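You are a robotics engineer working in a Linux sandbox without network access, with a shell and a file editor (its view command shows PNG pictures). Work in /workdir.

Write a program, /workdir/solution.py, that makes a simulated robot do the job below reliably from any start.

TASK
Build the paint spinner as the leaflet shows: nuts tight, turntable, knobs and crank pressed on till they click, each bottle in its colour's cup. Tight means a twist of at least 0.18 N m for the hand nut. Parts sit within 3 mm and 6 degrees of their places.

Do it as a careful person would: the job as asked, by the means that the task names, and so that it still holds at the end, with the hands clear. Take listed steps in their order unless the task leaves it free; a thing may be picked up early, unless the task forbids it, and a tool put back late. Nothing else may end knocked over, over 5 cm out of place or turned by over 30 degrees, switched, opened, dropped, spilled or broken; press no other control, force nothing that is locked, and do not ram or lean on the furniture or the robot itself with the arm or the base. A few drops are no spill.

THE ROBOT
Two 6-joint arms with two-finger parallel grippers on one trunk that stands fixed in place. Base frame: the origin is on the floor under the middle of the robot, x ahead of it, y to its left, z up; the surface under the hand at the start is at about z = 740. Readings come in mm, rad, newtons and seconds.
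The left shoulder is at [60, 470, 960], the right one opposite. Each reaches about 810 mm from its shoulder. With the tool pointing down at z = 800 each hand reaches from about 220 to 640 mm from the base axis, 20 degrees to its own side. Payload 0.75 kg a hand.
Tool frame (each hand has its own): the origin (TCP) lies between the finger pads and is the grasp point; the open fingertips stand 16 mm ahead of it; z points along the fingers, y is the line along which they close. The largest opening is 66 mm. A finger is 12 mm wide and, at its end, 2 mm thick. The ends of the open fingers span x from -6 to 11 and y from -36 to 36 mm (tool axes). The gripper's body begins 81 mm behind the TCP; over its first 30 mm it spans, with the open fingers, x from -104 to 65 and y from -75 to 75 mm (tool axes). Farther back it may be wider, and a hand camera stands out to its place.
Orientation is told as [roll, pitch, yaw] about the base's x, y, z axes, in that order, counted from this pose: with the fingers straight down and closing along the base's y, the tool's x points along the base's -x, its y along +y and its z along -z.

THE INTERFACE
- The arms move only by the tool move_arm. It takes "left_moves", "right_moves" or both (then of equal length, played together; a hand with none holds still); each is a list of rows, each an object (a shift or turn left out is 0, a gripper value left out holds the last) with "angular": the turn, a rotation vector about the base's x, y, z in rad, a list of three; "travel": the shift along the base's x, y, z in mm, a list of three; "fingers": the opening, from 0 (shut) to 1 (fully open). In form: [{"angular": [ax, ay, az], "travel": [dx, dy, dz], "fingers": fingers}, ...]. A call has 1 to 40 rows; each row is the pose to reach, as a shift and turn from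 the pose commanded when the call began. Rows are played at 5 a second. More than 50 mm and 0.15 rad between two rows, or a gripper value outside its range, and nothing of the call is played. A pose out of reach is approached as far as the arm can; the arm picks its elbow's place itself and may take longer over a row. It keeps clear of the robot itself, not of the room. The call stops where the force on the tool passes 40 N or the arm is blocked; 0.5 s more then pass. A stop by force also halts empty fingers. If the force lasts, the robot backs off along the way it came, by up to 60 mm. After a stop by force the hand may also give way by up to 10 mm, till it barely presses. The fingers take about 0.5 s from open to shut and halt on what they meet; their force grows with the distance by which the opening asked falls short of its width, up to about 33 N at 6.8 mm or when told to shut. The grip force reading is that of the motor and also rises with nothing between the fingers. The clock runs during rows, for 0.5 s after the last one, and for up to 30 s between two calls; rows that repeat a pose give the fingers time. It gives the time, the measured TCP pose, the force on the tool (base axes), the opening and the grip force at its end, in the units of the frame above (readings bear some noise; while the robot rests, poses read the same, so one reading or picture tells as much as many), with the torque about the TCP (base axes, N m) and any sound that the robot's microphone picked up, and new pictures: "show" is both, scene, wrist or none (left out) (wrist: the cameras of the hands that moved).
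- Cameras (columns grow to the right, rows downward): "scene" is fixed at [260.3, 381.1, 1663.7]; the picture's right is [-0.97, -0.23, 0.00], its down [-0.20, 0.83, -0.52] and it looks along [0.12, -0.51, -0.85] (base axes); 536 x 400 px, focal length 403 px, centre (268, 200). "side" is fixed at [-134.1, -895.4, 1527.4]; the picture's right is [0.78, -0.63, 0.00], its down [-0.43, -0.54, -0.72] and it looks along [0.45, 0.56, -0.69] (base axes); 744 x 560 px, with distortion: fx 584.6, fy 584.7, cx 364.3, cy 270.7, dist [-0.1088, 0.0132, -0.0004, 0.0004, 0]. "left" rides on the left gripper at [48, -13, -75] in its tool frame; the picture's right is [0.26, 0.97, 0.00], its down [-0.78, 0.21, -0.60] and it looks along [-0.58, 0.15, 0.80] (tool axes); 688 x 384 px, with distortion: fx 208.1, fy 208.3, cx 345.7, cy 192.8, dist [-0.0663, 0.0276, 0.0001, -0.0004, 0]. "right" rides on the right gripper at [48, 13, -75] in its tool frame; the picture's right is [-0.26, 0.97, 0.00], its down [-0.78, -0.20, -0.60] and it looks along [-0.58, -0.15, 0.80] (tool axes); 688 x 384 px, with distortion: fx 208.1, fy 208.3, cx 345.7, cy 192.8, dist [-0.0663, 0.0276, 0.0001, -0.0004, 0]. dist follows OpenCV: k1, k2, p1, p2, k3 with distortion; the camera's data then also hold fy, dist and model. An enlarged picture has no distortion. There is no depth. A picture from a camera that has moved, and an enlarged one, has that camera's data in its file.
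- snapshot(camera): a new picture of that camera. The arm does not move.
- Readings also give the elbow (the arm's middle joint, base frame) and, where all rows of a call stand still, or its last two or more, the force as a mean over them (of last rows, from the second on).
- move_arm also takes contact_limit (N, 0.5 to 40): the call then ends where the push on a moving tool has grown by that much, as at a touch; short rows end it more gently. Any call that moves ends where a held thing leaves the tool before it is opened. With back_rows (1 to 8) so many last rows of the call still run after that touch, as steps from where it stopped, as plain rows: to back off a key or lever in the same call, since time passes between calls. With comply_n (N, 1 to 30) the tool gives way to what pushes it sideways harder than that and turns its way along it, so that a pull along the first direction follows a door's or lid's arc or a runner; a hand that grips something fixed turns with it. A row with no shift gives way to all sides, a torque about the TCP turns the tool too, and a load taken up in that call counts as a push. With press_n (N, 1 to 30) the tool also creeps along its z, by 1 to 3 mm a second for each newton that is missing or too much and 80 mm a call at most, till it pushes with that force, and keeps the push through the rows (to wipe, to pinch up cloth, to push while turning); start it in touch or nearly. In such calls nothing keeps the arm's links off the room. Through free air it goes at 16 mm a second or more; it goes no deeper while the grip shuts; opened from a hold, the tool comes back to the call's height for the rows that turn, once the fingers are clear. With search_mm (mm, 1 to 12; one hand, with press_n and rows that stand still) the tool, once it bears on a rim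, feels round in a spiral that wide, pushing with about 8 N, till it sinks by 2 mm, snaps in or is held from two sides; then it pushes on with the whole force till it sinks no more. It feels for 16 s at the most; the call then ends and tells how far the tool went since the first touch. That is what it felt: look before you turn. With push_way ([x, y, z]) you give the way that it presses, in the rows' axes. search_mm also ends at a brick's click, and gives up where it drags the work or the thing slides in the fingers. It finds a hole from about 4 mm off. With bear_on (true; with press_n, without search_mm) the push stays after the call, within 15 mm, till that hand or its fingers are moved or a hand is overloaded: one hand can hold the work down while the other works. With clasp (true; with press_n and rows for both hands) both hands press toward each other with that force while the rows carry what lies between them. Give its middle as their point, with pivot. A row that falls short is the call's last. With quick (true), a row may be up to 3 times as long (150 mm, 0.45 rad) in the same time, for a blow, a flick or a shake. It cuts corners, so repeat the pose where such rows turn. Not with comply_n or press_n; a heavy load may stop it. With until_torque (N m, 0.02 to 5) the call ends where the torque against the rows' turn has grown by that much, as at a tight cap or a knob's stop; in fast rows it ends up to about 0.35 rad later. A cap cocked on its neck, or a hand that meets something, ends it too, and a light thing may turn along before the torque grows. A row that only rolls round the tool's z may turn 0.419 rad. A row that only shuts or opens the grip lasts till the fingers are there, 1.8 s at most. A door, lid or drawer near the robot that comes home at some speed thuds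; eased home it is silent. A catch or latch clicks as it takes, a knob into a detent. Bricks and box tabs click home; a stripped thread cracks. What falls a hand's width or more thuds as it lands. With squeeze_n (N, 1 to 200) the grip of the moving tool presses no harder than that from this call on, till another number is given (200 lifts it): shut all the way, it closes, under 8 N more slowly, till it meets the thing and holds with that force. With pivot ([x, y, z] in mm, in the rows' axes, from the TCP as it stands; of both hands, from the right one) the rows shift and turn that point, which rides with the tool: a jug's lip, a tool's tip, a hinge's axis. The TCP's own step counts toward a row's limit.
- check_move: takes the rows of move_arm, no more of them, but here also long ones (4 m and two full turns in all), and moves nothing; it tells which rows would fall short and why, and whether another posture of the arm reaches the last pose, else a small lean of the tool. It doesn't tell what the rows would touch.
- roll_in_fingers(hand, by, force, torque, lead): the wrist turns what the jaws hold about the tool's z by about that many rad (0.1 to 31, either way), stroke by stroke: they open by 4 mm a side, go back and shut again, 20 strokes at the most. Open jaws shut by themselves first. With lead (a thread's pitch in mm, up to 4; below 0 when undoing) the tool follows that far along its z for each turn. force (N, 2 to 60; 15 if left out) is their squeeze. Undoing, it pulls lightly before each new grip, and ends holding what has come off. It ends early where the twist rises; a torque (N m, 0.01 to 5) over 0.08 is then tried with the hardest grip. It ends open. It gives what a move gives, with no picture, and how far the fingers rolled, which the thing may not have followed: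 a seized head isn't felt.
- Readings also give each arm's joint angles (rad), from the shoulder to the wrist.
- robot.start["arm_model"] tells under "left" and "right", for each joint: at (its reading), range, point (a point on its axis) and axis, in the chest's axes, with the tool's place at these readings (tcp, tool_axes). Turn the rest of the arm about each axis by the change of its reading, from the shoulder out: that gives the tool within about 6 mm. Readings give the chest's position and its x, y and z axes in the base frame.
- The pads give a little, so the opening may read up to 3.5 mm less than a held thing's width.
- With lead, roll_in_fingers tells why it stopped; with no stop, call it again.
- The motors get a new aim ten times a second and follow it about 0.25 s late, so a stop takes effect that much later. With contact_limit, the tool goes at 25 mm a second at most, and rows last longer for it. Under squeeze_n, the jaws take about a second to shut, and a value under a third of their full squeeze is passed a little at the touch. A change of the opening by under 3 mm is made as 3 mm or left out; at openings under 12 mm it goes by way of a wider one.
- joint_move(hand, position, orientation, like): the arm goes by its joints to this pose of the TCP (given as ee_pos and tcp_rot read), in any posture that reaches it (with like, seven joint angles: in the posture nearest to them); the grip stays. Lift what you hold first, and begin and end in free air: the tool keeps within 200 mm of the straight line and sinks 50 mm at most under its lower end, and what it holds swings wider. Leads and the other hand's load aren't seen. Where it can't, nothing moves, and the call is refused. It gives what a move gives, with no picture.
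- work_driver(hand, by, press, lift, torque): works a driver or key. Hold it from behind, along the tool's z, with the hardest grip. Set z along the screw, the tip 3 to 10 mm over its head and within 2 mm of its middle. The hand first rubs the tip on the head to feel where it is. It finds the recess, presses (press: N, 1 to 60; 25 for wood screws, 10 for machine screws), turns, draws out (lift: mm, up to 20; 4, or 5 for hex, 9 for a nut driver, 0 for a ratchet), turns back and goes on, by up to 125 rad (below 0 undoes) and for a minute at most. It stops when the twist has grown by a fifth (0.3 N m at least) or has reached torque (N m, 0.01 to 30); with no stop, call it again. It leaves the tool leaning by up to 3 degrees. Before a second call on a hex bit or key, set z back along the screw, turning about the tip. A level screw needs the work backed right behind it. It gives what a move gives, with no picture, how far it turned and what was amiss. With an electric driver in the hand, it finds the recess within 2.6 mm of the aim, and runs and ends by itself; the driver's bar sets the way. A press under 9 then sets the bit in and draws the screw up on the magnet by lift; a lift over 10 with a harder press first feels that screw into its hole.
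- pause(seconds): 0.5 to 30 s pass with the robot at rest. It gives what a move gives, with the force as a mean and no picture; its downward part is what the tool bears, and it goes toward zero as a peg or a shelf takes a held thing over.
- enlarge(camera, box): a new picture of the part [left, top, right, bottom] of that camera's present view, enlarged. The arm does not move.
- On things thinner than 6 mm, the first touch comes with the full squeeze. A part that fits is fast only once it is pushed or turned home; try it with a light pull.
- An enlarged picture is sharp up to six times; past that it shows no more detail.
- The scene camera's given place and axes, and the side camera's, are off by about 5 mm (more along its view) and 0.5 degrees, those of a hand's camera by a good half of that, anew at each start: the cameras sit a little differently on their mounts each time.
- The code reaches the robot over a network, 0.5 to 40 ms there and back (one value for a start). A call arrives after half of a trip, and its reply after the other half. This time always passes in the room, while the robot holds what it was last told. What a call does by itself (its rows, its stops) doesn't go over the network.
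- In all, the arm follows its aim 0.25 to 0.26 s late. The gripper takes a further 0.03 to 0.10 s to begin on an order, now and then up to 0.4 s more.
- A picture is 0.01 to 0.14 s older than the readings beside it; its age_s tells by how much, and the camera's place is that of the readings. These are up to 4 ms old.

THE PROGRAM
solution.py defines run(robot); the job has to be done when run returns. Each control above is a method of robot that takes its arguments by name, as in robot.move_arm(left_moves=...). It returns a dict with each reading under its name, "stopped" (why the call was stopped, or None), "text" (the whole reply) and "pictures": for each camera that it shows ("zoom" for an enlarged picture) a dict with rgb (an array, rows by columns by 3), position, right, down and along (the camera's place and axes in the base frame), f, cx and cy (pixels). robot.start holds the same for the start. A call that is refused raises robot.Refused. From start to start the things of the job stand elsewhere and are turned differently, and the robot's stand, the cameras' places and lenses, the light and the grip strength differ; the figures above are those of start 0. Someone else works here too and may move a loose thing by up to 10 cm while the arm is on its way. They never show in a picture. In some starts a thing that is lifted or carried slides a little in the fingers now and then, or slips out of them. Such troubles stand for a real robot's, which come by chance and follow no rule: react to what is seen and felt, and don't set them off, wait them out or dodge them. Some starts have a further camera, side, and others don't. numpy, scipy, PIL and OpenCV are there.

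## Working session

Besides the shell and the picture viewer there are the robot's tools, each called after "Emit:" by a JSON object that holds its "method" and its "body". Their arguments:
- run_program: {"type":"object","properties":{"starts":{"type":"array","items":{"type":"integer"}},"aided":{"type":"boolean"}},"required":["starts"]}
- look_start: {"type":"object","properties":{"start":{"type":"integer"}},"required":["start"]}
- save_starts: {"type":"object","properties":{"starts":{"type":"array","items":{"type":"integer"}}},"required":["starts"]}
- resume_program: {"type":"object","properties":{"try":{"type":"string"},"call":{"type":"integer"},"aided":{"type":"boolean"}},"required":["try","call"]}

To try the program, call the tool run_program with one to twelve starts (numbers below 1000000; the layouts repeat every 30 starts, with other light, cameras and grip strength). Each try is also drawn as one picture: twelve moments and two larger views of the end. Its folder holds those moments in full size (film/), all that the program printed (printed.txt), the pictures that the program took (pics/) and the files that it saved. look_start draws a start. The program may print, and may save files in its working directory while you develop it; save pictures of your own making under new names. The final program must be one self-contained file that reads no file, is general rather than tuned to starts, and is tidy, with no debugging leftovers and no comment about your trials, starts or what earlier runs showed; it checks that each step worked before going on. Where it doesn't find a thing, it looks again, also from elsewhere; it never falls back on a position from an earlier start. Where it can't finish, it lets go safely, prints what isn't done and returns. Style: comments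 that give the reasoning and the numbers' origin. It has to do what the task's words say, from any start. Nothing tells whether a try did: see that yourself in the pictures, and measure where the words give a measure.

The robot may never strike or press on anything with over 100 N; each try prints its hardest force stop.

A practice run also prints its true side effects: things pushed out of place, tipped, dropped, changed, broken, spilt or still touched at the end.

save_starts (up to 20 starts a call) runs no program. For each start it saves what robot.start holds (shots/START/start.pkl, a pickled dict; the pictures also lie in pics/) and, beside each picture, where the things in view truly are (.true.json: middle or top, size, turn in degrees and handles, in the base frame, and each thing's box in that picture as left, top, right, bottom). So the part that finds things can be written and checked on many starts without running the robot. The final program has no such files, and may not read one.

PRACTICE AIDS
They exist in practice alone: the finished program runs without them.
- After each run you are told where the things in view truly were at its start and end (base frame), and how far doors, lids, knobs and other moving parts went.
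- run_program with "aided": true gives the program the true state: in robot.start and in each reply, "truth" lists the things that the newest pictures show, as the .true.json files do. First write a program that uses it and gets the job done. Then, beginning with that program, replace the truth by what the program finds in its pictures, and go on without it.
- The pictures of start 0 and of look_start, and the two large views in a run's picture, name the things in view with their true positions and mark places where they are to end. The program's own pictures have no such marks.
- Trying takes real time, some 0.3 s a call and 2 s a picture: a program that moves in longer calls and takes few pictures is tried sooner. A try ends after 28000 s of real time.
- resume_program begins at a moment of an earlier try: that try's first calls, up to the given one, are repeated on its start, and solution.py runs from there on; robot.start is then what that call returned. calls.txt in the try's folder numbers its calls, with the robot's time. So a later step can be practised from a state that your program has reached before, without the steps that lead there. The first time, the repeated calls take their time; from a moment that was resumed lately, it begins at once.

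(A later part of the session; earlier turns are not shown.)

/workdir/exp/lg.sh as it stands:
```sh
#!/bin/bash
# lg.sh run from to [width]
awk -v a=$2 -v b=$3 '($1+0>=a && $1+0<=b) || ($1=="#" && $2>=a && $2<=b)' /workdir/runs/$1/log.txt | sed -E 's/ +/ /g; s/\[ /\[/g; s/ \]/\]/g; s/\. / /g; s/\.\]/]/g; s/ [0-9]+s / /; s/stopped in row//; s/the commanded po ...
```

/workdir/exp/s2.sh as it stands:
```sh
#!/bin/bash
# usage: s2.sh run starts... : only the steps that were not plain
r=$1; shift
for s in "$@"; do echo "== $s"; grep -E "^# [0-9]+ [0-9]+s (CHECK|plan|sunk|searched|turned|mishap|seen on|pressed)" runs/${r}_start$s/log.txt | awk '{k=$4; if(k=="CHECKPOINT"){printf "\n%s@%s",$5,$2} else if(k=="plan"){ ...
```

Emit:
{"method": "run_program", "body": {"starts": [54,55,56,57,59,83,66,62,80,69,81,70]}}

```text
start 54: the program ran to its end; ended at 1868 s after 1156 calls; force stops 0; side effects: none; picture: runs/018_start54/film.png
truly, at the start (base frame, mm): spinner base middle [519.0, -319.0, 771.0], turned -91.0 degrees; crank gear middle [556.0, -568.0, 776.0], turned -92.0 degrees; double gear middle [441.0, -539.0, 762.0], turned 82.0 degrees; spindle gear middle [482.0, -101.0, 778.0], turned 52.0 degrees; spacer middle [530.0, -125.0, 763.0], turned -62.0 degrees; spacer middle [362.0, -501.0, 763.0], turned -41.0 degrees; gear bridge middle [449.0, -732.0, 762.0], turned -2.0 degrees; splash guard middle [560.0, 44.0, 768.0], turned -92.0 degrees; paper dish middle [343.0, 145.0, 752.0], turned 174.0 degrees; squeeze bottle middle [654.0, -504.0, 778.0], turned -2.0 degrees; squeeze bottle middle [704.0, -611.0, 778.0], turned 44.0 degrees; squeeze bottle middle [314.0, -676.0, 783.0], turned -16.0 degrees; hand nut middle [348.0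, -34.0, 753.0], turned 88.0 degrees; hand nut middle [344.0, -591.0, 753.0], turned 48.0 degrees; crank middle [287.0, -581.0, 756.0], turned -111.0 degrees; crank grip middle [389.0, -659.0, 754.0], turned -123.0 degrees
truly, at the end (base frame, mm): spinner base middle [519.0, -319.0, 771.0], turned -91.0 degrees; crank gear middle [528.0, -394.0, 779.0], turned -100.0 degrees; double gear middle [529.0, -334.0, 765.0], turned 114.0 degrees; spindle gear middle [530.0, -275.0, 781.0], turned -21.0 degrees; spacer middle [531.0, -183.0, 766.0], turned -62.0 degrees; spacer middle [527.0, -456.0, 766.0], turned -43.0 degrees; gear bridge middle [529.0, -320.0, 789.0], turned -91.0 degrees; splash guard middle [529.0, -274.0, 811.0], turned -23.0 degrees; paper dish middle [530.0, -274.0, 814.0], turned 162.0 degrees; squeeze bottle middle [456.0, -366.0, 787.0], turned 19.0 degrees; squeeze bottle middle [455.0, -408.0, 787.0], turned 142.0 degrees; squeeze bottle middle [455.0, -450.0, 787.0], turned 88.0 degrees; hand nut middle [531.0, -182.0, 796.0], turned 62.0 degrees; hand nut middle [527.0, -456.0, 796.0], turned 56.0 degrees; crank middle [527.0, -407.0, 810.0], turned -92.0 degrees; crank grip middle [527.0, -422.0, 822.0], turned -70.0 degrees
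parts 17 t 155.1

start 55: the program ran to its end; ended at 2077 s after 1274 calls; force stops 0; side effects: none; picture: runs/018_start55/film.png
truly, at the start (base frame, mm): spinner base middle [494.0, -207.0, 771.0], turned -90.0 degrees; crank gear middle [576.0, -446.0, 776.0], turned -89.0 degrees; double gear middle [456.0, -448.0, 762.0], turned -89.0 degrees; spindle gear middle [450.0, 11.0, 778.0], turned -87.0 degrees; spacer middle [365.0, -12.0, 763.0], turned 159.0 degrees; spacer middle [384.0, -348.0, 757.0], turned 89.0 degrees; gear bridge middle [468.0, -642.0, 762.0], turned 6.0 degrees; splash guard middle [600.0, 193.0, 768.0], turned 166.0 degrees; paper dish middle [359.0, 236.0, 753.0], turned 96.0 degrees; squeeze bottle middle [695.0, -527.0, 778.0], turned -151.0 degrees; squeeze bottle middle [571.0, -538.0, 783.0], turned 123.0 degrees; squeeze bottle middle [515.0, -537.0, 783.0], turned -108.0 degrees; hand nut middle [307.0, 59.0, 753.0], turned 146.0 degrees; hand nut middle [368.0, -490.0, 753.0], turned -15.0 degrees; crank middle [350.0, -559.0, 756.0], turned 1.0 degrees; crank grip middle [313.0, -517.0, 754.0], turned 144.0 degrees
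truly, at the end (base frame, mm): spinner base middle [492.0, -208.0, 771.0], turned -89.0 degrees; crank gear middle [503.0, -282.0, 779.0], turned -85.0 degrees; double gear middle [502.0, -222.0, 765.0], turned -69.0 degrees; spindle gear middle [501.0, -162.0, 781.0], turned -109.0 degrees; spacer middle [500.0, -71.0, 766.0], turned 114.0 degrees; spacer middle [503.0, -345.0, 766.0], turned 86.0 degrees; gear bridge middle [501.0, -207.0, 789.0], turned -89.0 degrees; splash guard middle [501.0, -161.0, 811.0], turned 150.0 degrees; paper dish middle [501.0, -162.0, 814.0], turned 126.0 degrees; squeeze bottle middle [429.0, -256.0, 787.0], turned -60.0 degrees; squeeze bottle middle [430.0, -298.0, 787.0], turned -147.0 degrees; squeeze bottle middle [431.0, -340.0, 787.0], turned -4.0 degrees; hand nut middle [500.0, -70.0, 796.0], turned 72.0 degrees; hand nut middle [504.0, -344.0, 796.0], turned 17.0 degrees; crank middle [503.0, -295.0, 810.0], turned -90.0 degrees; crank grip middle [502.0, -310.0, 822.0], turned -105.0 degrees
parts 17 t 152.5

start 56: the program ran to its end; ended at 2058 s after 1247 calls; force stops 0; side effects: none; picture: runs/018_start56/film.png
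truly, at the start (base frame, mm): spinner base middle [483.0, -263.0, 771.0], turned -174.0 degrees; crank gear middle [615.0, -461.0, 776.0], turned -82.0 degrees; double gear middle [496.0, -477.0, 762.0], turned -82.0 degrees; spindle gear middle [405.0, -29.0, 778.0], turned -139.0 degrees; spacer middle [473.0, -27.0, 763.0], turned 127.0 degrees; spacer middle [469.0, -385.0, 757.0], turned -33.0 degrees; gear bridge middle [539.0, -641.0, 762.0], turned 8.0 degrees; splash guard middle [530.0, 102.0, 768.0], turned 7.0 degrees; paper dish middle [336.0, 216.0, 753.0], turned 71.0 degrees; squeeze bottle middle [747.0, -451.0, 778.0], turned -175.0 degrees; squeeze bottle middle [641.0, -574.0, 783.0], turned 61.0 degrees; squeeze bottle middle [539.0, -569.0, 783.0], turned -82.0 degrees; hand nut middle [326.0, 100.0, 753.0], turned -60.0 degrees; hand nut middle [369.0, -500.0, 753.0], turned -50.0 degrees; crank middle [482.0, -578.0, 756.0], turned 150.0 degrees; crank grip middle [573.0, -572.0, 754.0], turned -79.0 degrees
truly, at the end (base frame, mm): spinner base middle [483.0, -263.0, 771.0], turned -174.0 degrees; crank gear middle [410.0, -281.0, 779.0], turned -66.0 degrees; double gear middle [470.0, -275.0, 765.0], turned -30.0 degrees; spindle gear middle [529.0, -268.0, 781.0], turned -170.0 degrees; spacer middle [348.0, -288.0, 766.0], turned -147.0 degrees; spacer middle [621.0, -258.0, 766.0], turned 100.0 degrees; gear bridge middle [484.0, -273.0, 789.0], turned -174.0 degrees; splash guard middle [529.0, -268.0, 811.0], turned 67.0 degrees; paper dish middle [529.0, -268.0, 814.0], turned 130.0 degrees; squeeze bottle middle [429.0, -205.0, 787.0], turned 135.0 degrees; squeeze bottle middle [387.0, -209.0, 787.0], turned 111.0 degrees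; squeeze bottle middle [346.0, -214.0, 787.0], turned -40.0 degrees; hand nut middle [348.0, -288.0, 796.0], turned 9.0 degrees; hand nut middle [620.0, -259.0, 796.0], turned 163.0 degrees; crank middle [397.0, -282.0, 810.0], turned -174.0 degrees; crank grip middle [382.0, -284.0, 822.0], turned 42.0 degrees
parts 17 t 153.3

start 57: the program ran to its end; ended at 1921 s after 1149 calls; force stops 0; side effects: none; picture: runs/018_start57/film.png
truly, at the start (base frame, mm): spinner base middle [440.0, -107.0, 771.0], turned 95.0 degrees; crank gear middle [562.0, -333.0, 776.0], turned -84.0 degrees; double gear middle [443.0, -346.0, 762.0], turned -84.0 degrees; spindle gear middle [277.0, 97.0, 778.0], turned 133.0 degrees; spacer middle [435.0, 62.0, 753.0], turned -127.0 degrees; spacer middle [349.0, -316.0, 763.0], turned -84.0 degrees; gear bridge middle [481.0, -511.0, 762.0], turned 6.0 degrees; splash guard middle [495.0, 290.0, 768.0], turned -147.0 degrees; paper dish middle [277.0, 344.0, 752.0], turned 125.0 degrees; squeeze bottle middle [717.0, -356.0, 778.0], turned -80.0 degrees; squeeze bottle middle [610.0, -407.0, 783.0], turned 37.0 degrees; squeeze bottle middle [410.0, -449.0, 783.0], turned 30.0 degrees; hand nut middle [373.0, 123.0, 753.0], turned 176.0 degrees; hand nut middle [304.0, -356.0, 753.0], turned 13.0 degrees; crank middle [335.0, -475.0, 756.0], turned 22.0 degrees; crank grip middle [527.0, -561.0, 748.0], turned 14.0 degrees
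truly, at the end (base frame, mm): spinner base middle [440.0, -107.0, 771.0], turned 95.0 degrees; crank gear middle [424.0, -34.0, 779.0], turned -24.0 degrees; double gear middle [428.0, -94.0, 765.0], turned -19.0 degrees; spindle gear middle [434.0, -153.0, 781.0], turned 79.0 degrees; spacer middle [419.0, 28.0, 766.0], turned 16.0 degrees; spacer middle [441.0, -245.0, 766.0], turned -107.0 degrees; gear bridge middle [429.0, -108.0, 789.0], turned 95.0 degrees; splash guard middle [433.0, -152.0, 811.0], turned 48.0 degrees; paper dish middle [434.0, -154.0, 814.0], turned -48.0 degrees; squeeze bottle middle [498.0, -55.0, 787.0], turned 81.0 degrees; squeeze bottle middle [496.0, -13.0, 787.0], turned 105.0 degrees; squeeze bottle middle [492.0, 29.0, 787.0], turned -136.0 degrees; hand nut middle [419.0, 28.0, 796.0], turned 124.0 degrees; hand nut middle [441.0, -245.0, 796.0], turned 33.0 degrees; crank middle [423.0, -21.0, 810.0], turned 94.0 degrees; crank grip middle [422.0, -6.0, 822.0], turned 172.0 degrees
parts 17 t 151.3

start 59: the program ran to its end; ended at 1838 s after 1151 calls; force stops 0; side effects: none; picture: runs/018_start59/film.png
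truly, at the start (base frame, mm): spinner base middle [490.0, -87.0, 771.0], turned -81.0 degrees; crank gear middle [583.0, -320.0, 776.0], turned -83.0 degrees; double gear middle [464.0, -335.0, 762.0], turned -83.0 degrees; spindle gear middle [405.0, 127.0, 778.0], turned -83.0 degrees; spacer middle [456.0, 123.0, 763.0], turned -28.0 degrees; spacer middle [370.0, -306.0, 763.0], turned -83.0 degrees; gear bridge middle [505.0, -499.0, 762.0], turned 7.0 degrees; splash guard middle [484.0, 285.0, 768.0], turned -83.0 degrees; paper dish middle [321.0, 277.0, 753.0], turned -83.0 degrees; squeeze bottle middle [681.0, -303.0, 778.0], turned -161.0 degrees; squeeze bottle middle [755.0, -374.0, 778.0], turned -39.0 degrees; squeeze bottle middle [506.0, -427.0, 783.0], turned -83.0 degrees; hand nut middle [257.0, 128.0, 753.0], turned -123.0 degrees; hand nut middle [356.0, -358.0, 753.0], turned 97.0 degrees; crank middle [338.0, -421.0, 756.0], turned -20.0 degrees; crank grip middle [420.0, -451.0, 754.0], turned -180.0 degrees
truly, at the end (base frame, mm): spinner base middle [490.0, -87.0, 771.0], turned -81.0 degrees; crank gear middle [512.0, -159.0, 779.0], turned -64.0 degrees; double gear middle [502.0, -100.0, 765.0], turned -58.0 degrees; spindle gear middle [492.0, -41.0, 781.0], turned -44.0 degrees; spacer middle [478.0, 50.0, 766.0], turned -59.0 degrees; spacer middle [522.0, -221.0, 766.0], turned -97.0 degrees; gear bridge middle [500.0, -85.0, 789.0], turned -81.0 degrees; splash guard middle [493.0, -41.0, 811.0], turned -3.0 degrees; paper dish middle [493.0, -41.0, 814.0], turned 22.0 degrees; squeeze bottle middle [436.0, -144.0, 787.0], turned -63.0 degrees; squeeze bottle middle [443.0, -186.0, 787.0], turned 43.0 degrees; squeeze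 bottle middle [450.0, -227.0, 787.0], turned 0.0 degrees; hand nut middle [478.0, 50.0, 796.0], turned -40.0 degrees; hand nut middle [522.0, -221.0, 796.0], turned 68.0 degrees; crank middle [514.0, -172.0, 810.0], turned -80.0 degrees; crank grip middle [517.0, -187.0, 822.0], turned -96.0 degrees
parts 17 t 152.8

start 83: the program ran to its end; ended at 867 s after 394 calls; force stops 0; side effects: none; picture: runs/018_start83/film.png
truly, at the start (base frame, mm): spinner base middle [567.0, -95.0, 771.0], turned -20.0 degrees; crank gear middle [710.0, -351.0, 776.0], turned -173.0 degrees; double gear middle [541.0, -342.0, 762.0], turned -86.0 degrees; spindle gear middle [466.0, 109.0, 778.0], turned 158.0 degrees; spacer middle [406.0, 98.0, 763.0], turned 97.0 degrees; spacer middle [455.0, -286.0, 763.0], turned -88.0 degrees; gear bridge middle [605.0, -506.0, 762.0], turned -3.0 degrees; splash guard middle [636.0, 298.0, 768.0], turned 175.0 degrees; paper dish middle [484.0, 337.0, 753.0], turned 2.0 degrees; squeeze bottle middle [801.0, -378.0, 778.0], turned -177.0 degrees; squeeze bottle middle [637.0, -432.0, 783.0], turned -86.0 degrees; squeeze bottle middle [588.0, -435.0, 783.0], turned -36.0 degrees; hand nut middle [340.0, 202.0, 747.0], turned -14.0 degrees; hand nut middle [432.0, -360.0, 753.0], turned 94.0 degrees; crank middle [440.0, -409.0, 756.0], turned -157.0 degrees; crank grip middle [411.0, -489.0, 754.0], turned -84.0 degrees
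truly, at the end (base frame, mm): spinner base middle [567.0, -95.0, 771.0], turned -20.0 degrees; crank gear middle [640.0, -110.0, 779.0], turned -156.0 degrees; double gear middle [584.0, -90.0, 765.0], turned -41.0 degrees; spindle gear middle [528.0, -71.0, 781.0], turned 153.0 degrees; spacer middle [441.0, -40.0, 766.0], turned 120.0 degrees; spacer middle [687.0, -151.0, 758.0], turned -51.0 degrees; gear bridge middle [605.0, -507.0, 762.0], turned -3.0 degrees; splash guard middle [636.0, 298.0, 768.0], turned 175.0 degrees; paper dish middle [484.0, 337.0, 753.0], turned 2.0 degrees; squeeze bottle middle [801.0, -378.0, 778.0], turned -177.0 degrees; squeeze bottle middle [637.0, -433.0, 783.0], turned -86.0 degrees; squeeze bottle middle [587.0, -435.0, 783.0], turned -36.0 degrees; hand nut middle [340.0, 202.0, 747.0], turned -14.0 degrees; hand nut middle [431.0, -361.0, 753.0], turned 94.0 degrees; crank middle [440.0, -411.0, 756.0], turned -157.0 degrees; crank grip middle [413.0, -490.0, 754.0], turned 5.0 degrees
parts 17 t 152.4
spacer Failure('the spacer: is out of reach')

start 66: the program ran to its end; ended at 2362 s after 1367 calls; force stops 0; side effects: none; picture: runs/018_start66/film.png
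truly, at the start (base frame, mm): spinner base middle [545.0, -150.0, 771.0], turned 0.0 degrees; crank gear middle [676.0, -322.0, 776.0], turned -100.0 degrees; double gear middle [553.0, -400.0, 762.0], turned -78.0 degrees; spindle gear middle [352.0, 24.0, 778.0], turned -68.0 degrees; spacer middle [462.0, -8.0, 749.0], turned 12.0 degrees; spacer middle [568.0, -298.0, 757.0], turned 55.0 degrees; gear bridge middle [608.0, -560.0, 762.0], turned 12.0 degrees; splash guard middle [616.0, 223.0, 767.0], turned -155.0 degrees; paper dish middle [359.0, 198.0, 753.0], turned -78.0 degrees; squeeze bottle middle [813.0, -479.0, 778.0], turned 83.0 degrees; squeeze bottle middle [698.0, -488.0, 783.0], turned 41.0 degrees; squeeze bottle middle [460.0, -512.0, 783.0], turned -88.0 degrees; hand nut middle [270.0, 170.0, 748.0], turned 77.0 degrees; hand nut middle [448.0, -433.0, 753.0], turned 102.0 degrees; crank middle [503.0, -507.0, 756.0], turned 92.0 degrees; crank grip middle [710.0, -595.0, 748.0], turned 72.0 degrees
truly, at the end (base frame, mm): spinner base middle [544.0, -151.0, 771.0], turned 0.0 degrees; crank gear middle [619.0, -141.0, 779.0], turned -72.0 degrees; double gear middle [559.0, -141.0, 765.0], turned -30.0 degrees; spindle gear middle [499.0, -141.0, 781.0], turned -94.0 degrees; spacer middle [358.0, -215.0, 749.0], turned -124.0 degrees; spacer middle [682.0, -141.0, 766.0], turned 92.0 degrees; gear bridge middle [544.0, -141.0, 788.0], turned 0.0 degrees; splash guard middle [497.0, -150.0, 809.0], turned 121.0 degrees; paper dish middle [499.0, -141.0, 814.0], turned 41.0 degrees; squeeze bottle middle [468.0, -448.0, 784.0], turned -123.0 degrees; squeeze bottle middle [635.0, -213.0, 787.0], turned 68.0 degrees; squeeze bottle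 middle [677.0, -214.0, 787.0], turned -146.0 degrees; hand nut middle [750.0, -146.0, 747.0], turned 125.0 degrees; hand nut middle [407.0, -142.0, 796.0], turned -175.0 degrees; crank middle [632.0, -140.0, 810.0], turned 2.0 degrees; crank grip middle [639.0, -170.0, 767.0], turned -28.0 degrees
parts 17 t 153.1
nut Failure('the nut: is out of reach')
grip Failure('the grip: is out of reach')
red bottle Failure('the red bottle: lost sight of the base')

start 62: the program ran to its end; ended at 2908 s after 1887 calls; force stops 0; side effects: none; picture: runs/018_start62/film.png
truly, at the start (base frame, mm): spinner base middle [476.0, -148.0, 771.0], turned -5.0 degrees; crank gear middle [594.0, -414.0, 776.0], turned -85.0 degrees; double gear middle [474.0, -425.0, 762.0], turned -85.0 degrees; spindle gear middle [338.0, 14.0, 778.0], turned 5.0 degrees; spacer middle [379.0, 24.0, 763.0], turned -85.0 degrees; spacer middle [399.0, -315.0, 757.0], turned -17.0 degrees; gear bridge middle [509.0, -591.0, 762.0], turned 5.0 degrees; splash guard middle [516.0, 216.0, 768.0], turned -86.0 degrees; paper dish middle [309.0, 241.0, 753.0], turned -69.0 degrees; squeeze bottle middle [702.0, -467.0, 778.0], turned -160.0 degrees; squeeze bottle middle [758.0, -484.0, 778.0], turned 71.0 degrees; squeeze bottle middle [513.0, -519.0, 783.0], turned -85.0 degrees; hand nut middle [306.0, 106.0, 753.0], turned -147.0 degrees; hand nut middle [417.0, -529.0, 753.0], turned 16.0 degrees; crank middle [336.0, -512.0, 756.0], turned -85.0 degrees; crank grip middle [378.0, -449.0, 754.0], turned 56.0 degrees
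truly, at the end (base frame, mm): spinner base middle [475.0, -147.0, 771.0], turned -5.0 degrees; crank gear middle [550.0, -144.0, 779.0], turned -38.0 degrees; double gear middle [491.0, -139.0, 765.0], turned -87.0 degrees; spindle gear middle [431.0, -133.0, 781.0], turned 54.0 degrees; spacer middle [340.0, -124.0, 766.0], turned -59.0 degrees; spacer middle [612.0, -150.0, 766.0], turned -102.0 degrees; gear bridge middle [477.0, -137.0, 789.0], turned -5.0 degrees; splash guard middle [431.0, -133.0, 811.0], turned 168.0 degrees; paper dish middle [431.0, -132.0, 814.0], turned 88.0 degrees; squeeze bottle middle [517.0, -215.0, 787.0], turned 14.0 degrees; squeeze bottle middle [559.0, -218.0, 787.0], turned 159.0 degrees; squeeze bottle middle [601.0, -222.0, 787.0], turned -61.0 degrees; hand nut middle [340.0, -124.0, 796.0], turned -47.0 degrees; hand nut middle [612.0, -150.0, 796.0], turned -94.0 degrees; crank middle [563.0, -144.0, 810.0], turned 0.0 degrees; crank grip middle [579.0, -144.0, 822.0], turned -135.0 degrees
parts 17 t 150.5

start 80: the program ran to its end; ended at 1998 s after 1209 calls; force stops 1, the hardest at 40 N; side effects: none; picture: runs/018_start80/film.png
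truly, at the start (base frame, mm): spinner base middle [528.0, -96.0, 771.0], turned -77.0 degrees; crank gear middle [654.0, -314.0, 776.0], turned -78.0 degrees; double gear middle [537.0, -339.0, 762.0], turned -78.0 degrees; spindle gear middle [443.0, 117.0, 778.0], turned -78.0 degrees; spacer middle [385.0, 100.0, 763.0], turned -78.0 degrees; spacer middle [444.0, -262.0, 757.0], turned -90.0 degrees; gear bridge middle [590.0, -499.0, 762.0], turned 12.0 degrees; splash guard middle [557.0, 295.0, 768.0], turned 61.0 degrees; paper dish middle [308.0, 338.0, 752.0], turned 174.0 degrees; squeeze bottle middle [771.0, -395.0, 752.0], turned -84.0 degrees; squeeze bottle middle [733.0, -245.0, 778.0], turned -154.0 degrees; squeeze bottle middle [675.0, -538.0, 778.0], turned 30.0 degrees; hand nut middle [424.0, 175.0, 753.0], turned 74.0 degrees; hand nut middle [462.0, -414.0, 753.0], turned -159.0 degrees; crank middle [609.0, -422.0, 756.0], turned 42.0 degrees; crank grip middle [481.0, -473.0, 754.0], turned -54.0 degrees
truly, at the end (base frame, mm): spinner base middle [527.0, -96.0, 771.0], turned -77.0 degrees; crank gear middle [554.0, -166.0, 779.0], turned -109.0 degrees; double gear middle [541.0, -108.0, 765.0], turned -55.0 degrees; spindle gear middle [527.0, -49.0, 781.0], turned -175.0 degrees; spacer middle [506.0, 39.0, 766.0], turned -9.0 degrees; spacer middle [568.0, -227.0, 766.0], turned -14.0 degrees; gear bridge middle [537.0, -94.0, 789.0], turned -77.0 degrees; splash guard middle [528.0, -50.0, 811.0], turned 111.0 degrees; paper dish middle [527.0, -49.0, 814.0], turned -7.0 degrees; squeeze bottle middle [477.0, -157.0, 787.0], turned -121.0 degrees; squeeze bottle middle [487.0, -197.0, 787.0], turned -66.0 degrees; squeeze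 bottle middle [497.0, -238.0, 787.0], turned 58.0 degrees; hand nut middle [506.0, 40.0, 796.0], turned 99.0 degrees; hand nut middle [568.0, -227.0, 796.0], turned -163.0 degrees; crank middle [556.0, -179.0, 810.0], turned -80.0 degrees; crank grip middle [559.0, -194.0, 822.0], turned -65.0 degrees
parts 17 t 152.4

start 69: the program ran to its end; ended at 1721 s after 1073 calls; force stops 0; side effects: none; picture: runs/018_start69/film.png
truly, at the start (base frame, mm): spinner base middle [473.0, -230.0, 771.0], turned -96.0 degrees; crank gear middle [526.0, -482.0, 776.0], turned -96.0 degrees; double gear middle [407.0, -469.0, 762.0], turned -96.0 degrees; spindle gear middle [358.0, -1.0, 778.0], turned 39.0 degrees; spacer middle [290.0, 12.0, 749.0], turned -90.0 degrees; spacer middle [337.0, -372.0, 757.0], turned 159.0 degrees; gear bridge middle [409.0, -638.0, 762.0], turned -6.0 degrees; splash guard middle [642.0, 147.0, 768.0], turned -104.0 degrees; paper dish middle [374.0, 232.0, 753.0], turned -58.0 degrees; squeeze bottle middle [676.0, -587.0, 778.0], turned 99.0 degrees; squeeze bottle middle [610.0, -392.0, 778.0], turned -115.0 degrees; squeeze bottle middle [302.0, -571.0, 783.0], turned 24.0 degrees; hand nut middle [313.0, 127.0, 750.0], turned 151.0 degrees; hand nut middle [280.0, -469.0, 753.0], turned 103.0 degrees; crank middle [251.0, -545.0, 756.0], turned -95.0 degrees; crank grip middle [392.0, -543.0, 754.0], turned -123.0 degrees
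truly, at the end (base frame, mm): spinner base middle [472.0, -230.0, 771.0], turned -96.0 degrees; crank gear middle [475.0, -306.0, 779.0], turned -118.0 degrees; double gear middle [481.0, -246.0, 765.0], turned -103.0 degrees; spindle gear middle [487.0, -187.0, 781.0], turned 1.0 degrees; spacer middle [497.0, -95.0, 766.0], turned 52.0 degrees; spacer middle [468.0, -368.0, 766.0], turned -144.0 degrees; gear bridge middle [482.0, -232.0, 789.0], turned -96.0 degrees; splash guard middle [488.0, -187.0, 811.0], turned -134.0 degrees; paper dish middle [486.0, -187.0, 814.0], turned -38.0 degrees; squeeze bottle middle [405.0, -271.0, 787.0], turned -178.0 degrees; squeeze bottle middle [401.0, -314.0, 787.0], turned 178.0 degrees; squeeze bottle middle [397.0, -355.0, 787.0], turned 125.0 degrees; hand nut middle [497.0, -95.0, 796.0], turned 126.0 degrees; hand nut middle [468.0, -368.0, 796.0], turned 20.0 degrees; crank middle [472.0, -319.0, 810.0], turned -101.0 degrees; crank grip middle [469.0, -334.0, 822.0], turned -64.0 degrees
parts 17 t 152.1

start 81: the program ran to its end; ended at 2036 s after 1244 calls; force stops 0; side effects: none; picture: runs/018_start81/film.png
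truly, at the start (base frame, mm): spinner base middle [482.0, -125.0, 771.0], turned -79.0 degrees; crank gear middle [586.0, -357.0, 776.0], turned -81.0 degrees; double gear middle [447.0, -411.0, 762.0], turned -166.0 degrees; spindle gear middle [280.0, 53.0, 778.0], turned 82.0 degrees; spacer middle [400.0, 70.0, 763.0], turned 166.0 degrees; spacer middle [370.0, -242.0, 757.0], turned 83.0 degrees; gear bridge middle [599.0, -578.0, 754.0], turned -168.0 degrees; splash guard middle [499.0, 247.0, 768.0], turned -83.0 degrees; paper dish middle [335.0, 239.0, 753.0], turned -83.0 degrees; squeeze bottle middle [633.0, -469.0, 783.0], turned -1.0 degrees; squeeze bottle middle [572.0, -458.0, 783.0], turned -81.0 degrees; squeeze bottle middle [376.0, -523.0, 783.0], turned 75.0 degrees; hand nut middle [255.0, 228.0, 753.0], turned -167.0 degrees; hand nut middle [361.0, -403.0, 753.0], turned 99.0 degrees; crank middle [361.0, -460.0, 756.0], turned 66.0 degrees; crank grip middle [397.0, -655.0, 748.0], turned -103.0 degrees
truly, at the end (base frame, mm): spinner base middle [482.0, -125.0, 771.0], turned -79.0 degrees; crank gear middle [506.0, -196.0, 779.0], turned -115.0 degrees; double gear middle [494.0, -137.0, 765.0], turned -112.0 degrees; spindle gear middle [483.0, -78.0, 781.0], turned 124.0 degrees; spacer middle [465.0, 11.0, 766.0], turned 142.0 degrees; spacer middle [518.0, -257.0, 766.0], turned 50.0 degrees; gear bridge middle [491.0, -122.0, 789.0], turned -79.0 degrees; splash guard middle [483.0, -79.0, 811.0], turned -165.0 degrees; paper dish middle [483.0, -79.0, 814.0], turned 23.0 degrees; squeeze bottle middle [430.0, -184.0, 787.0], turned 69.0 degrees; squeeze bottle middle [437.0, -226.0, 787.0], turned 9.0 degrees; squeeze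 bottle middle [446.0, -266.0, 787.0], turned 174.0 degrees; hand nut middle [465.0, 12.0, 796.0], turned -108.0 degrees; hand nut middle [518.0, -257.0, 796.0], turned 130.0 degrees; crank middle [509.0, -209.0, 810.0], turned -77.0 degrees; crank grip middle [512.0, -223.0, 822.0], turned 25.0 degrees
parts 17 t 153.2

start 70: the program ran to its end; ended at 2286 s after 1407 calls; force stops 0; side effects: none; picture: runs/018_start70/film.png
truly, at the start (base frame, mm): spinner base middle [499.0, -170.0, 771.0], turned 162.0 degrees; crank gear middle [584.0, -399.0, 776.0], turned -89.0 degrees; double gear middle [464.0, -400.0, 762.0], turned -89.0 degrees; spindle gear middle [354.0, 35.0, 778.0], turned -11.0 degrees; spacer middle [459.0, 23.0, 763.0], turned -159.0 degrees; spacer middle [382.0, -433.0, 763.0], turned 164.0 degrees; gear bridge middle [517.0, -570.0, 762.0], turned 1.0 degrees; splash guard middle [622.0, 222.0, 768.0], turned -69.0 degrees; paper dish middle [333.0, 267.0, 753.0], turned 53.0 degrees; squeeze bottle middle [706.0, -437.0, 778.0], turned -85.0 degrees; squeeze bottle middle [795.0, -436.0, 778.0], turned -7.0 degrees; squeeze bottle middle [516.0, -500.0, 783.0], turned 77.0 degrees; hand nut middle [479.0, 225.0, 753.0], turned -118.0 degrees; hand nut middle [333.0, -381.0, 753.0], turned 178.0 degrees; crank middle [367.0, -477.0, 756.0], turned 1.0 degrees; crank grip middle [325.0, -557.0, 754.0], turned 180.0 degrees
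truly, at the end (base frame, mm): spinner base middle [499.0, -171.0, 771.0], turned 161.0 degrees; crank gear middle [424.0, -156.0, 779.0], turned -51.0 degrees; double gear middle [481.0, -175.0, 765.0], turned -99.0 degrees; spindle gear middle [538.0, -195.0, 781.0], turned 2.0 degrees; spacer middle [625.0, -224.0, 766.0], turned 147.0 degrees; spacer middle [365.0, -136.0, 766.0], turned -146.0 degrees; gear bridge middle [495.0, -179.0, 789.0], turned 161.0 degrees; splash guard middle [539.0, -194.0, 811.0], turned -114.0 degrees; paper dish middle [538.0, -195.0, 814.0], turned 16.0 degrees; squeeze bottle middle [474.0, -95.0, 787.0], turned -115.0 degrees; squeeze bottle middle [434.0, -81.0, 787.0], turned -54.0 degrees; squeeze bottle middle [394.0, -68.0, 787.0], turned 72.0 degrees; hand nut middle [366.0, -136.0, 796.0], turned 118.0 degrees; hand nut middle [625.0, -224.0, 796.0], turned 66.0 degrees; crank middle [412.0, -153.0, 810.0], turned 166.0 degrees; crank grip middle [397.0, -149.0, 822.0], turned 160.0 degrees
parts 17 t 154.0
```

```bash
cd /workdir; exp/s2.sh 018 54 55 56 57 59 83 66 62 80 69 81 70 | cut -c1-260 | head -70; exp/lg.sh 018_start83 200 400 170 400 | awk '/CHECKPOINT 4/{f=1} f' | grep -v "travel<\|swing_to<" | head -60
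```

```text
== 54
2@174 P:spind !isn'twhereit P:spind su1 SEEN0.74
== 55
6@326 P:nut su7 SEEN0.79 !wasn'tbetweenthe
9@873 P:turnt P:turnt su1 pr SEEN0.92
11@977 P:knob !wasn'tbetweenthe P:knob !wasn'tbetweenthe P:knob P:knob su1 pr SEEN0.98
== 56
8@723 P:guard su2 su-1 SEEN0.92
13@921 P:grip !won'tgoon* P:grip su1 pr SEEN0.77
== 57
4@248 P:space P:space su58 se47 se41 se36 SEEN0.88 SEEN0.93 su5 SEEN0.70
== 59
2@177 P:spind su8 tu10 tu10 tu8 tu7 tu2 SEEN0.68
== 83
1@136 P:doubl su27 se16 SEEN0.81 SEEN0.90 su6 tu7 tu9 tu9 tu8 tu6 SEEN0.83
4@288 P:space su-1 SEEN0.16 SEEN0.19 !isn'tonits !isoutof*
== 66
3@215 P:space su54 SEEN0.11 SEEN0.12 !isn'tonits P:space su-1 SEEN0.94
5@350 P:bridg su12 se0 SEEN0.70 SEEN0.79
7@558 P:nut P:nut su17 se0 SEEN0.09 SEEN0.10 !isn'tonits !isoutof*
8@691 P:guard su-0 su-0 su-1 su-0 !won'tgoon !lostsightof P:guard su-2 SEEN0.50
9@847 P:turnt P:turnt su11 se1 pr SEEN0.92
13@1029 P:grip P:grip su2 pr SEEN0.29 SEEN0.20 !isn'tonits !isoutof*
14@1177 P:blue !lostsightof* P:blue !lostsightof* P:blue su2 SEEN0.57
16@1314 P:red !lostsightof*
== 62
7@497 P:nut su5 SEEN0.80 !wasn'tbetweenthe
8@918 P:guard su-0 su-1 SEEN0.94
11@1051 P:knob !wasn'tbetweenthe P:knob su17 se9 se8 !hastippedin P:knob su2 pr SEEN0.95
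13@1204 P:grip !won'tgoon* P:grip !won'tgoon* P:grip !won'tgoon su1 pr SEEN0.91 SEEN0.84
== 80
6@323 P:nut su4 SEEN0.76 !stoppedinrow
== 69
== 81
2@179 P:spind su28 se9 tu9 tu7 tu9 tu12 tu12 SEEN0.80
5@295 P:bridg !stoppedinrow P:bridg su4 se-1 SEEN0.91
== 70
5@277 P:bridg su5 se-0 SEEN0.40 SEEN0.89
9@1033 P:turnt P:turnt su2 pr SEEN0.90
# 288 CHECKPOINT 4
# 293 see spacer inspect 0.97 d [1.36 -2.72 0.06] [-0.2 -0.86 1.36] at [455.12 -290.65 747.83] tilt 3.15
# 293 plan spacer 4.16 right 0.06 50.00 [-6.81 7.62 31.27] None
# 296 see spacer grasp 0.92 d [0.19 -0.06 -1.81] [0.68 -1.27 0.15] at [455.31 -292.15 746] tilt 0.22
297 r approach<grasp r5 [2.3 -1.5 -9.4] p[449.2 -285.3 799.3] F[-2 -2 2] M[-0.06 -0.01 -0.09] w31.0 g0 
298 r approach<grasp r1 [-2.2 1.2 21.5] p[449.1 -284.5 807] F[3 3 -3] M[0.1 0.02 0.12] w31.0 g0 
299 r approach<grasp r4 [0.8 -0.6 -19.3] p[447.9 -284.2 801] F[-3 -2 2] M[-0.1 -0.01 -0.04] w31.0 g0 
300 r grasp<take r7 [0.5 -0.7 -23.5] p[450.3 -283.7 775.8] F[-3 -3 2] M[0.11 0.04 0.1] w31.0 g0 
301 r fingers<grasp r1 [0 0 0] p[450.6 -283.7 775.9] F[-2 -2 1] M[0.02 0.02 -0.04] w16.6 g19 {'squeeze_n': 20} 
302 r take<fetch r5 [0.1 -0.5 20] p[449 -286.4 785.1] F[3 2 -3] M[0 -0.03 0.02] w16.6 g20 
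303 r take<fetch r3 [-0.4 -0.2 21.5] p[449.2 -285.8 806.7] F[2 3 -3] M[0.11 -0.03 0.1] w16.6 g19 
# 304 see spacer check_load 0.67 d [-0.47 0.06 0] [1.43 0.91 0.69] at [455.3 -293.53 777.82] tilt 0.40
# 310 see base see_host 0.93 d [0.16 0.15 -0.07] [-0.28 -0.16 1.11]
# 311 see spacer check_load 0.81 d [17.99 -16.29 -1.81] [11.34 13.14 -6.1] at [686.85 -166.31 807.62] tilt 24.28
# 314 see spacer check_load 0.87 d [0.02 0.01 0] [-0 0.06 -0.04] at [673.32 -148.41 815.23] tilt 0.74
315 r approach<bring_over r3 [1.4 0.5 -1.2] p[668 -155.3 859.1] F[-0 -0 0] M[-0.04 0.09 0.02] w16.6 g19 
316 r approach<bring_over r10 [-2.4 -1 -19.7] p[663.7 -156.2 838.6] F[-5 -3 1] M[-0.04 0.08 0.03] w16.6 g19 
317 r approach<bring_over r4 [7.9 0.1 51.5] p[668.3 -154.6 859.5] F[-2 -0 -2] M[0.02 -0.08 -0.02] w16.6 g19 
318 r approach<bring_over r10 [-5.5 -1.1 -50.4] p[666.5 -156.3 839.1] F[3 1 1] M[-0.02 0.13 0] w16.6 g19 
319 r approach<bring_over r3 [4.1 2.2 50.8] p[671.8 -153.3 884.4] F[-6 -4 0] M[0.03 -0.07 0.02] w16.6 g19 
320 r approach<bring_over r13 [-6.4 -3.2 -75.2] p[663.3 -157.4 815.7] F[1 0 1] M[-0.02 0.12 -0.01] w16.6 g20 
# 320 over [-30.3 -14.68 25.03] [-1.03 1.97 0.05]
321 r sink<work_in r12 [7 2.8 -7.9] p[674.7 -152.4 826.5] F[-3 -1 3] M[-0.08 0.11 -0.03] w16.6 g20 
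322 r sink<work_in r9 [-5.4 -4 -9.5] p[667.1 -155.6 808] F[1 1 2] M[-0.05 0.05 0.04] w16.6 g19 
323 r sink<work_in r11 [4.7 1.5 -7.1] p[670.4 -154.3 802.3] F[-9 -4 2] M[0.04 -0.08 -0.01] w16.6 g20 
324 r sink<work_in r10 [1.3 4.2 -2.2] p[672.3 -151.5 801.1] F[0 -0 2] M[-0.03 0.09 0.03] w16.6 g19 
325 r sink<work_in r9 [-1.5 -5.4 -8.4] p[668.9 -156 793.8] F[1 0 7] M[0.06 -0.05 0.01] w16.6 g19 
326 r sink<work_in r11 [0.2 2.7 -5.5] p[669.1 -156.5 791.9] F[0 1 3] M[-0.05 0.08 0.01] w16.6 g19 right hand out of reach, approached as far as the arm can: row 3 (row 3:
327 r sink<work_in r11 [1.8 2.3 -4.5] p[672 -154.9 789.8] F[3 1 8] M[-0.06 0.18 0.04] w16.6 g19 
# 327 sunk -0.81 [-21.66 -12.13]
328 r fingers<let_go r1 [0 0 0] p[670.6 -154.7 789] F[-2 -1 3] M[0.07 -0.11 -0.03] w30.6 g0 
329 r let_go<insert r7 [2 2.2 56.8] p[667.2 -156.1 805.8] F[-1 -0 -2] M[0.03 -0.06 -0.04] w30.6 g0 
# 330 seen on seat 0.16 [-0.45 0.2 -0.47] [0.4 0.11 -0.01] [0.16]
# 333 see base height_seen 0.95 d [-0.15 0.26 -0.04] [-0.09 -0.11 0.84]
# 334 seen on seat 0.19 [0.02 -0.61 53.79] [0.36 0.06 -0.2] [0.11 0.06 0.06 0.05 0.04 0.03 0.07 0.04 0.07 0.03 0.1 0.08 0.1 0.07 0.09 0.14 0.13 0.17 0.19]
# 334 mishap isn't on its seat
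335 r fingers<back_off r1 [0 0 0] p[650 -178.3 852.7] F[6 3 -1] M[0.06 -0.01 -0.04] w65.9 g0 
336 r back_off<recover r8 [-2.1 -0.5 33.4] p[647.9 -179.5 881.1] F[-1 -1 -2] M[0.03 -0.1 -0.01] w65.9 g0 
# 339 see base find_base_again 0.93 d [-0.19 0.01 -0.03] [0.06 -0.24 -0.41]
# 342 see spacer inspect 0.34 d [0 0 0] [0 0 0] at [679.74 -147.97 747.16] tilt 0.58
# 342 mishap is out of reach
343 r fingers<back_off r1 [0 0 0] p[652.8 -176.6 853.3] F[-5 -2 1] M[-0.03 0.08 0.02] w65.9 g0 
344 r back_off<recover r8 [0.2 0.9 63.5] p[653 -176.4 888.2] F[-1 -0 -2] M[0.07 -0.11 -0.03] w65.9 g0 
# 347 see base find_base_again 0.93 d [0.03 0.04 0.01] [0.37 0.34 0.18]
# 350 see spacer inspect 0.93 d [0.39 -0.48 0.13] [0.05 0.01 -0.83] at [674.78 -166.83 756.37] tilt 89.24
# 350 mishap is out of reach
351 r fingers<back_off r1 [0 0 0] p[659.7 -185.1 849] F[-8 -3 1] M[-0.06 0.11 0.01] w65.9 g0 
352 r back_off<recover r8 [0.3 1.1 63.4] p[663.5 -185.5 889.8] F[-1 -1 -2] M[0 -0.05 0.01] w65.9 g0 
# 355 see base find_base_again 0.92 d [-0.04 -0.07 -0.05] [-0.1 -0.28 -0.17]
# 358 see spacer inspect 0.95 d [0.46 -0.57 0.13] [0.08 0.28 -0.17] at [674.63 -166.66 756.63] tilt 89.15
# 358 mishap is out of reach
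359 r fingers<back_off r1 [0 0 0] p[662.5 -183.9 844.6] F[-5 -2 1] M[-0.06 0.11 0] w65.9 g0 
360 r back_off<recover r8 [0.3 1.1 63.6] p[661.2 -185 876.7] F[-1 -0 -3] M[0.01 -0.09 -0.02] w65.9 g0 
# 363 see base find_base_again 0.93 d [0.02 0.03 0.06] [0.01 -0.17 -0.18]
# 366 see spacer inspect 0.97 d [0.42 -0.52 0.01] [0.15 0 -0.97] at [674.49 -166.78 756.17] tilt 89.20
# 366 mishap is out of reach
367 r fingers<back_off r1 [0 0 0] p[661 -185.2 849] F[-8 -3 1] M[-0.06 0.1 0.01] w65.9 g0 
368 r back_off<recover r8 [0.3 1 63.3] p[661.3 -185.4 882] F[-1 -0 -2] M[0.08 -0.09 0.01] w65.9 g0 
# 371 see base find_base_again 0.93 d [0.02 0.01 0] [-0.07 0.11 0.31]
# 374 see spacer inspect 0.95 d [0.42 -0.52 0.02] [0.43 0.08 -0.1] at [674.68 -166.82 756.52] tilt 89.21
```

```bash
cd /workdir; exp/lg.sh 018_start66 215 400 150 400 | grep  "^#\|sink<\|feel" | head -75
```

```text
# 215 seen on seat 0.73 [-0.44 -0.06 0.62] [0.14 -0.16 1.79] [0.73]
# 215 CHECKPOINT 3
# 218 see spacer inspect 0.93 d [-2.38 -0.46 -0.53] [-2.24 -0.8 -4.19] at [455.87 -19.43 748.9] tilt 92.16
# 218 plan spacer 4.36 left 90.00 60.00 [-8.16 0 29.87] None
# 223 see spacer grasp 0.94 d [0.03 0.01 0.04] [3.01 0.36 5.58] at [459.02 -19.21 754.13] tilt 89.97
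# 229 see spacer check_load 0.98 d [0 0 -0.23] [0.62 0.04 -0.32] at [458.25 -18.62 779.57] tilt 89.77
# 234 see base see_host 0.74 d [0.41 0.13 0.7] [4.99 1.71 -0.87]
# 235 see spacer check_load 0.67 d [-0.04 -0.05 -0] [0.28 -1.73 -0.44] at [400.36 -135.25 817.77] tilt 1.01
# 237 see spacer check_load 0.67 d [-0.02 0.01 -0] [-0.01 -0.08 -0.01] at [405.65 -134.43 816.8] tilt 0.43
# 238 over [-0.4 -0.64 56.19] [-0.2 0.1 0.04]
239 l sink<work_in r5 [1.6 0.8 -7.6] p[403.8 -124.4 832.4] F[-4 5 4] M[-0.05 0.08 -0.12] w15.5 g19 
240 l sink<work_in r5 [-0.2 1.1 -7.5] p[404.9 -125.8 831.4] F[-4 4 7] M[-0.06 0 0.05] w14.5 g18 
# 240 sunk 53.52 [0.8 -2.61]
241 l feel_round<work_in r3 [0 0 0] p[406.6 -123.2 813.4] F[-2 -0 8] M[0 -0.06 0.05] w0.0 g0 {'press_n': 8, 'search_mm': 3}  3 (left hand): the held t
# 241 insert:  3 (left hand): the held thing left the tool; 
# 244 seen on seat 0.11 [1.48 -0.63 21.64] [0.58 0.2 -0.02] [0.07 -0 0.08 0.06 0.02 0 0.01 0.11 0.08 0.09 0.08 0.08 0.1]
# 247 see base height_seen 0.89 d [0.03 -0.46 -0.38] [-1.52 -0.83 0.56]
# 248 seen on seat 0.12 [-0.15 -0.87 53.83] [0.27 0.15 0.21] [0.1 0.05 0.04 0.06 0.06 0.1 0.09 0.05 0.08 0.03 0.03 0.05 0.04 0.03 0.02 0.04 0.06 0.1 0
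# 248 mishap isn't on its seat
# 253 see base find_base_again 0.87 d [-0.31 0.57 0.04] [-3.81 0.39 -0.88]
# 256 see spacer inspect 0.24 d [0 0 0] [0 0 0] at [406.1 -134.36 783.42] tilt 0.93
# 269 see spacer inspect 0.92 d [1.29 -0.24 0.84] [4.07 0.95 0.11] at [560.74 -291.81 745.22] tilt 2.20
# 269 plan spacer 0.54 right 0.24 0.00 [1 -0.08 27] None
# 272 see spacer grasp 0.99 d [0.12 -0.01 1.32] [-0.38 0.14 1.23] at [561.71 -291.36 742.24] tilt 0.13
# 278 see spacer check_load 0.72 d [-0 0.03 -0] [0.36 -0.16 -0.51] at [561.29 -291.47 767.82] tilt 0.37
# 283 see base see_host 0.79 d [0.19 -0.31 -0.24] [-0.77 -3.06 1.95]
# 284 see spacer check_load 0.99 d [0.11 0.13 -0] [-0.05 0.13 -0.06] at [417.13 -124.25 815.83] tilt 0.42
# 287 see spacer check_load 0.99 d [0.03 0.07 -0] [-0.06 -0.03 0.06] at [399.85 -134.99 817.38] tilt 0.20
# 290 over [0.2 -0.39 60.2] [0.31 -0.3 0.09]
291 r sink<work_in r5 [1.7 4.9 -3.3] p[400.7 -136.3 827.4] F[-2 -3 1] M[-0.1 0.09 0.01] w17.2 g19 
292 r sink<work_in r5 [-3.8 -3.1 -10.6] p[399.7 -136.9 821.4] F[1 1 2] M[-0.1 0.09 0] w17.2 g19 
293 r sink<work_in r5 [0.5 1.2 -6.8] p[399.8 -137 813.1] F[-0 -0 1] M[-0.11 0.08 -0.04] w17.2 g19 
294 r sink<work_in r5 [0.3 1 -7] p[400.4 -136 806.4] F[-1 -1 2] M[-0.16 0.14 0.03] w17.2 g20 
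295 r sink<work_in r5 [-0.5 0.1 -7] p[400.8 -135.8 800.2] F[-1 -2 2] M[-0.18 0.09 -0.01] w17.2 g19 
296 r sink<work_in r5 [-0.8 -0.1 -7] p[400.3 -135.9 793] F[0 -1 2] M[-0.08 0.08 -0.01] w17.2 g20 
297 r sink<work_in r5 [3.5 3.5 -3.5] p[400.1 -135.8 786.1] F[-3 -5 2] M[0 0.02 0] w17.2 g19 
298 r sink<work_in r5 [-3.9 -3.8 -10.5] p[400.2 -135.9 779.4] F[1 -1 2] M[-0.08 0.12 -0.02] w17.2 g19 
299 r sink<work_in r5 [1.4 -1.3 -6.8] p[400.4 -135.8 774] F[-1 -1 5] M[-0.12 0.03 0.01] w17.2 g19 
300 r sink<work_in r3 [-0.5 -0 -2.9] p[400.6 -135.8 773.6] F[-2 -3 12] M[-0.17 0.16 -0.06] w17.2 g19 
# 300 sunk -0.56 [0.7 0.1]
# 303 seen on seat 0.94 [-0.13 -0.46 0.71] [-0.46 0.08 -0.31] [0.94]
# 303 CHECKPOINT 4
# 306 see spacer inspect 0.20 d [0 0 0] [0 0 0] at [557.69 -291.85 745.71] tilt 1.18
# 321 see spacer inspect 0.93 d [-1.37 -2.5 -4.89] [-2.19 -5.32 2.7] at [401.23 -134.04 751.32] tilt 6.07
# 321 plan spacer 3.97 right 0.14 40.00 [2.47 -6.84 34.22] None
# 324 see spacer grasp 0.84 d [-0.25 0.08 -6.41] [0.96 -0.46 -1.84] at [400.02 -137.09 749.27] tilt 0.30
# 332 see spacer check_load 0.94 d [-0.04 -0.23 -0] [1.05 0.74 -0.08] at [399.15 -136.48 777.63] tilt 0.54
# 338 see base see_host 0.89 d [-0.22 0.67 0.26] [-0.4 2.42 0.3]
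# 339 see spacer check_load 0.87 d [-0.1 -0.3 0] [0.13 0.02 -0.17] at [560.58 -138.15 838.16] tilt 0.87
# 342 see spacer check_load 0.73 d [0.02 -0.2 0] [0.08 0.02 0.01] at [674.63 -134.17 821.11] tilt 0.39
# 344 over [-0.46 -0.07 57.23] [-0.4 0.07 0.29]
345 r sink<work_in r5 [0.3 0.3 -7] p[672.6 -139.4 839.6] F[2 0 6] M[-0.03 0.15 0.1] w17.2 g19 
# 345 sunk 56.45 [2.04 0.9]
346 r feel_round<work_in r3 [0 0 0] p[668.8 -142.2 828.9] F[3 1 8] M[-0.01 -0.02 -0.03] w16.5 g17 {'press_n': 8, 'search_mm': 3}  3 (right hand): it s
# 346 searched 43.74
347 r feel_round<work_in r3 [0 0 0] p[671.3 -140.1 784] F[-5 -0 6] M[0.06 -0.07 -0.04] w16.5 g17 {'press_n': 8, 'search_mm': 3}  3 (right hand): it sa
# 347 searched -1.07
# 350 seen on seat 0.74 [0.75 1.17 2.49] [-0.01 0.11 -0.06] [0.71 0.74]
# 350 CHECKPOINT 5
# 353 see bridge inspect 0.99 d [1.88 0.83 -0.02] [-0.8 1.21 2.29] at [605.16 -551.99 759.28] tilt 2.11
# 353 plan bridge 0.16 right 0.04 10.00 [-0.61 0 12.15] None
# 356 see bridge grasp 0.99 d [-0.22 -0.22 -0.03] [-0.24 -0.05 -0.52] at [604.7 -551.87 759.41] tilt 0.36
# 365 see bridge check_load 0.93 d [-0.01 -0.11 -0.03] [-0.2 -0.58 -0.25] at [602.82 -552.12 783.16] tilt 0.41
# 369 see base see_host 0.60 d [0.23 -0.64 0.21] [-0.07 -1.16 -2.59]
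# 370 see bridge check_load 0.88 d [-0.32 0.04 -0.2] [-0.03 -0.21 -4.69] at [479.65 -35.5 868.49] tilt 1.02
# 373 see bridge check_load 0.88 d [0.05 -0.05 0.08] [0.12 -0 -0.12] at [536.29 -135.24 831.61] tilt 0.45
# 375 over [0.25 -0.63 34.21] [-0.08 -0.01 -0.2]
376 r sink<work_in r5 [-0 0.6 -6.8] p[537.3 -135.4 825.2] F[1 1 1] M[-0.04 0.06 -0.01] w45.2 g32 
377 r sink<work_in r5 [-1.1 -0.3 -7] p[536.3 -135.4 819] F[2 1 2] M[-0.1 0.28 -0.07] w45.2 g33 
378 r sink<work_in r5 [-0.1 0.2 -6.7] p[536.6 -135.5 812.9] F[1 1 3] M[-0.11 0.32 0] w45.2 g33 
379 r sink<work_in r5 [-0.6 -0.3 -7.3] p[536.3 -135.9 809.7] F[-1 -2 6] M[0 0.18 0.04] w45.2 g33 
# 379 sunk 11.96 [0.19 -0.37]
380 r feel_round<work_in r3 [0 0 0] p[536.6 -134.9 798.1] F[-0 -0 8] M[0.04 -0.04 0] w45.2 g33 {'press_n': 8, 'search_mm': 3}  3 (right hand): it sank
# 380 searched 0.40
# 383 seen on seat 0.70 [0.43 1.05 0.63] [-0.03 -2.06 -0.62] [0.7]
```

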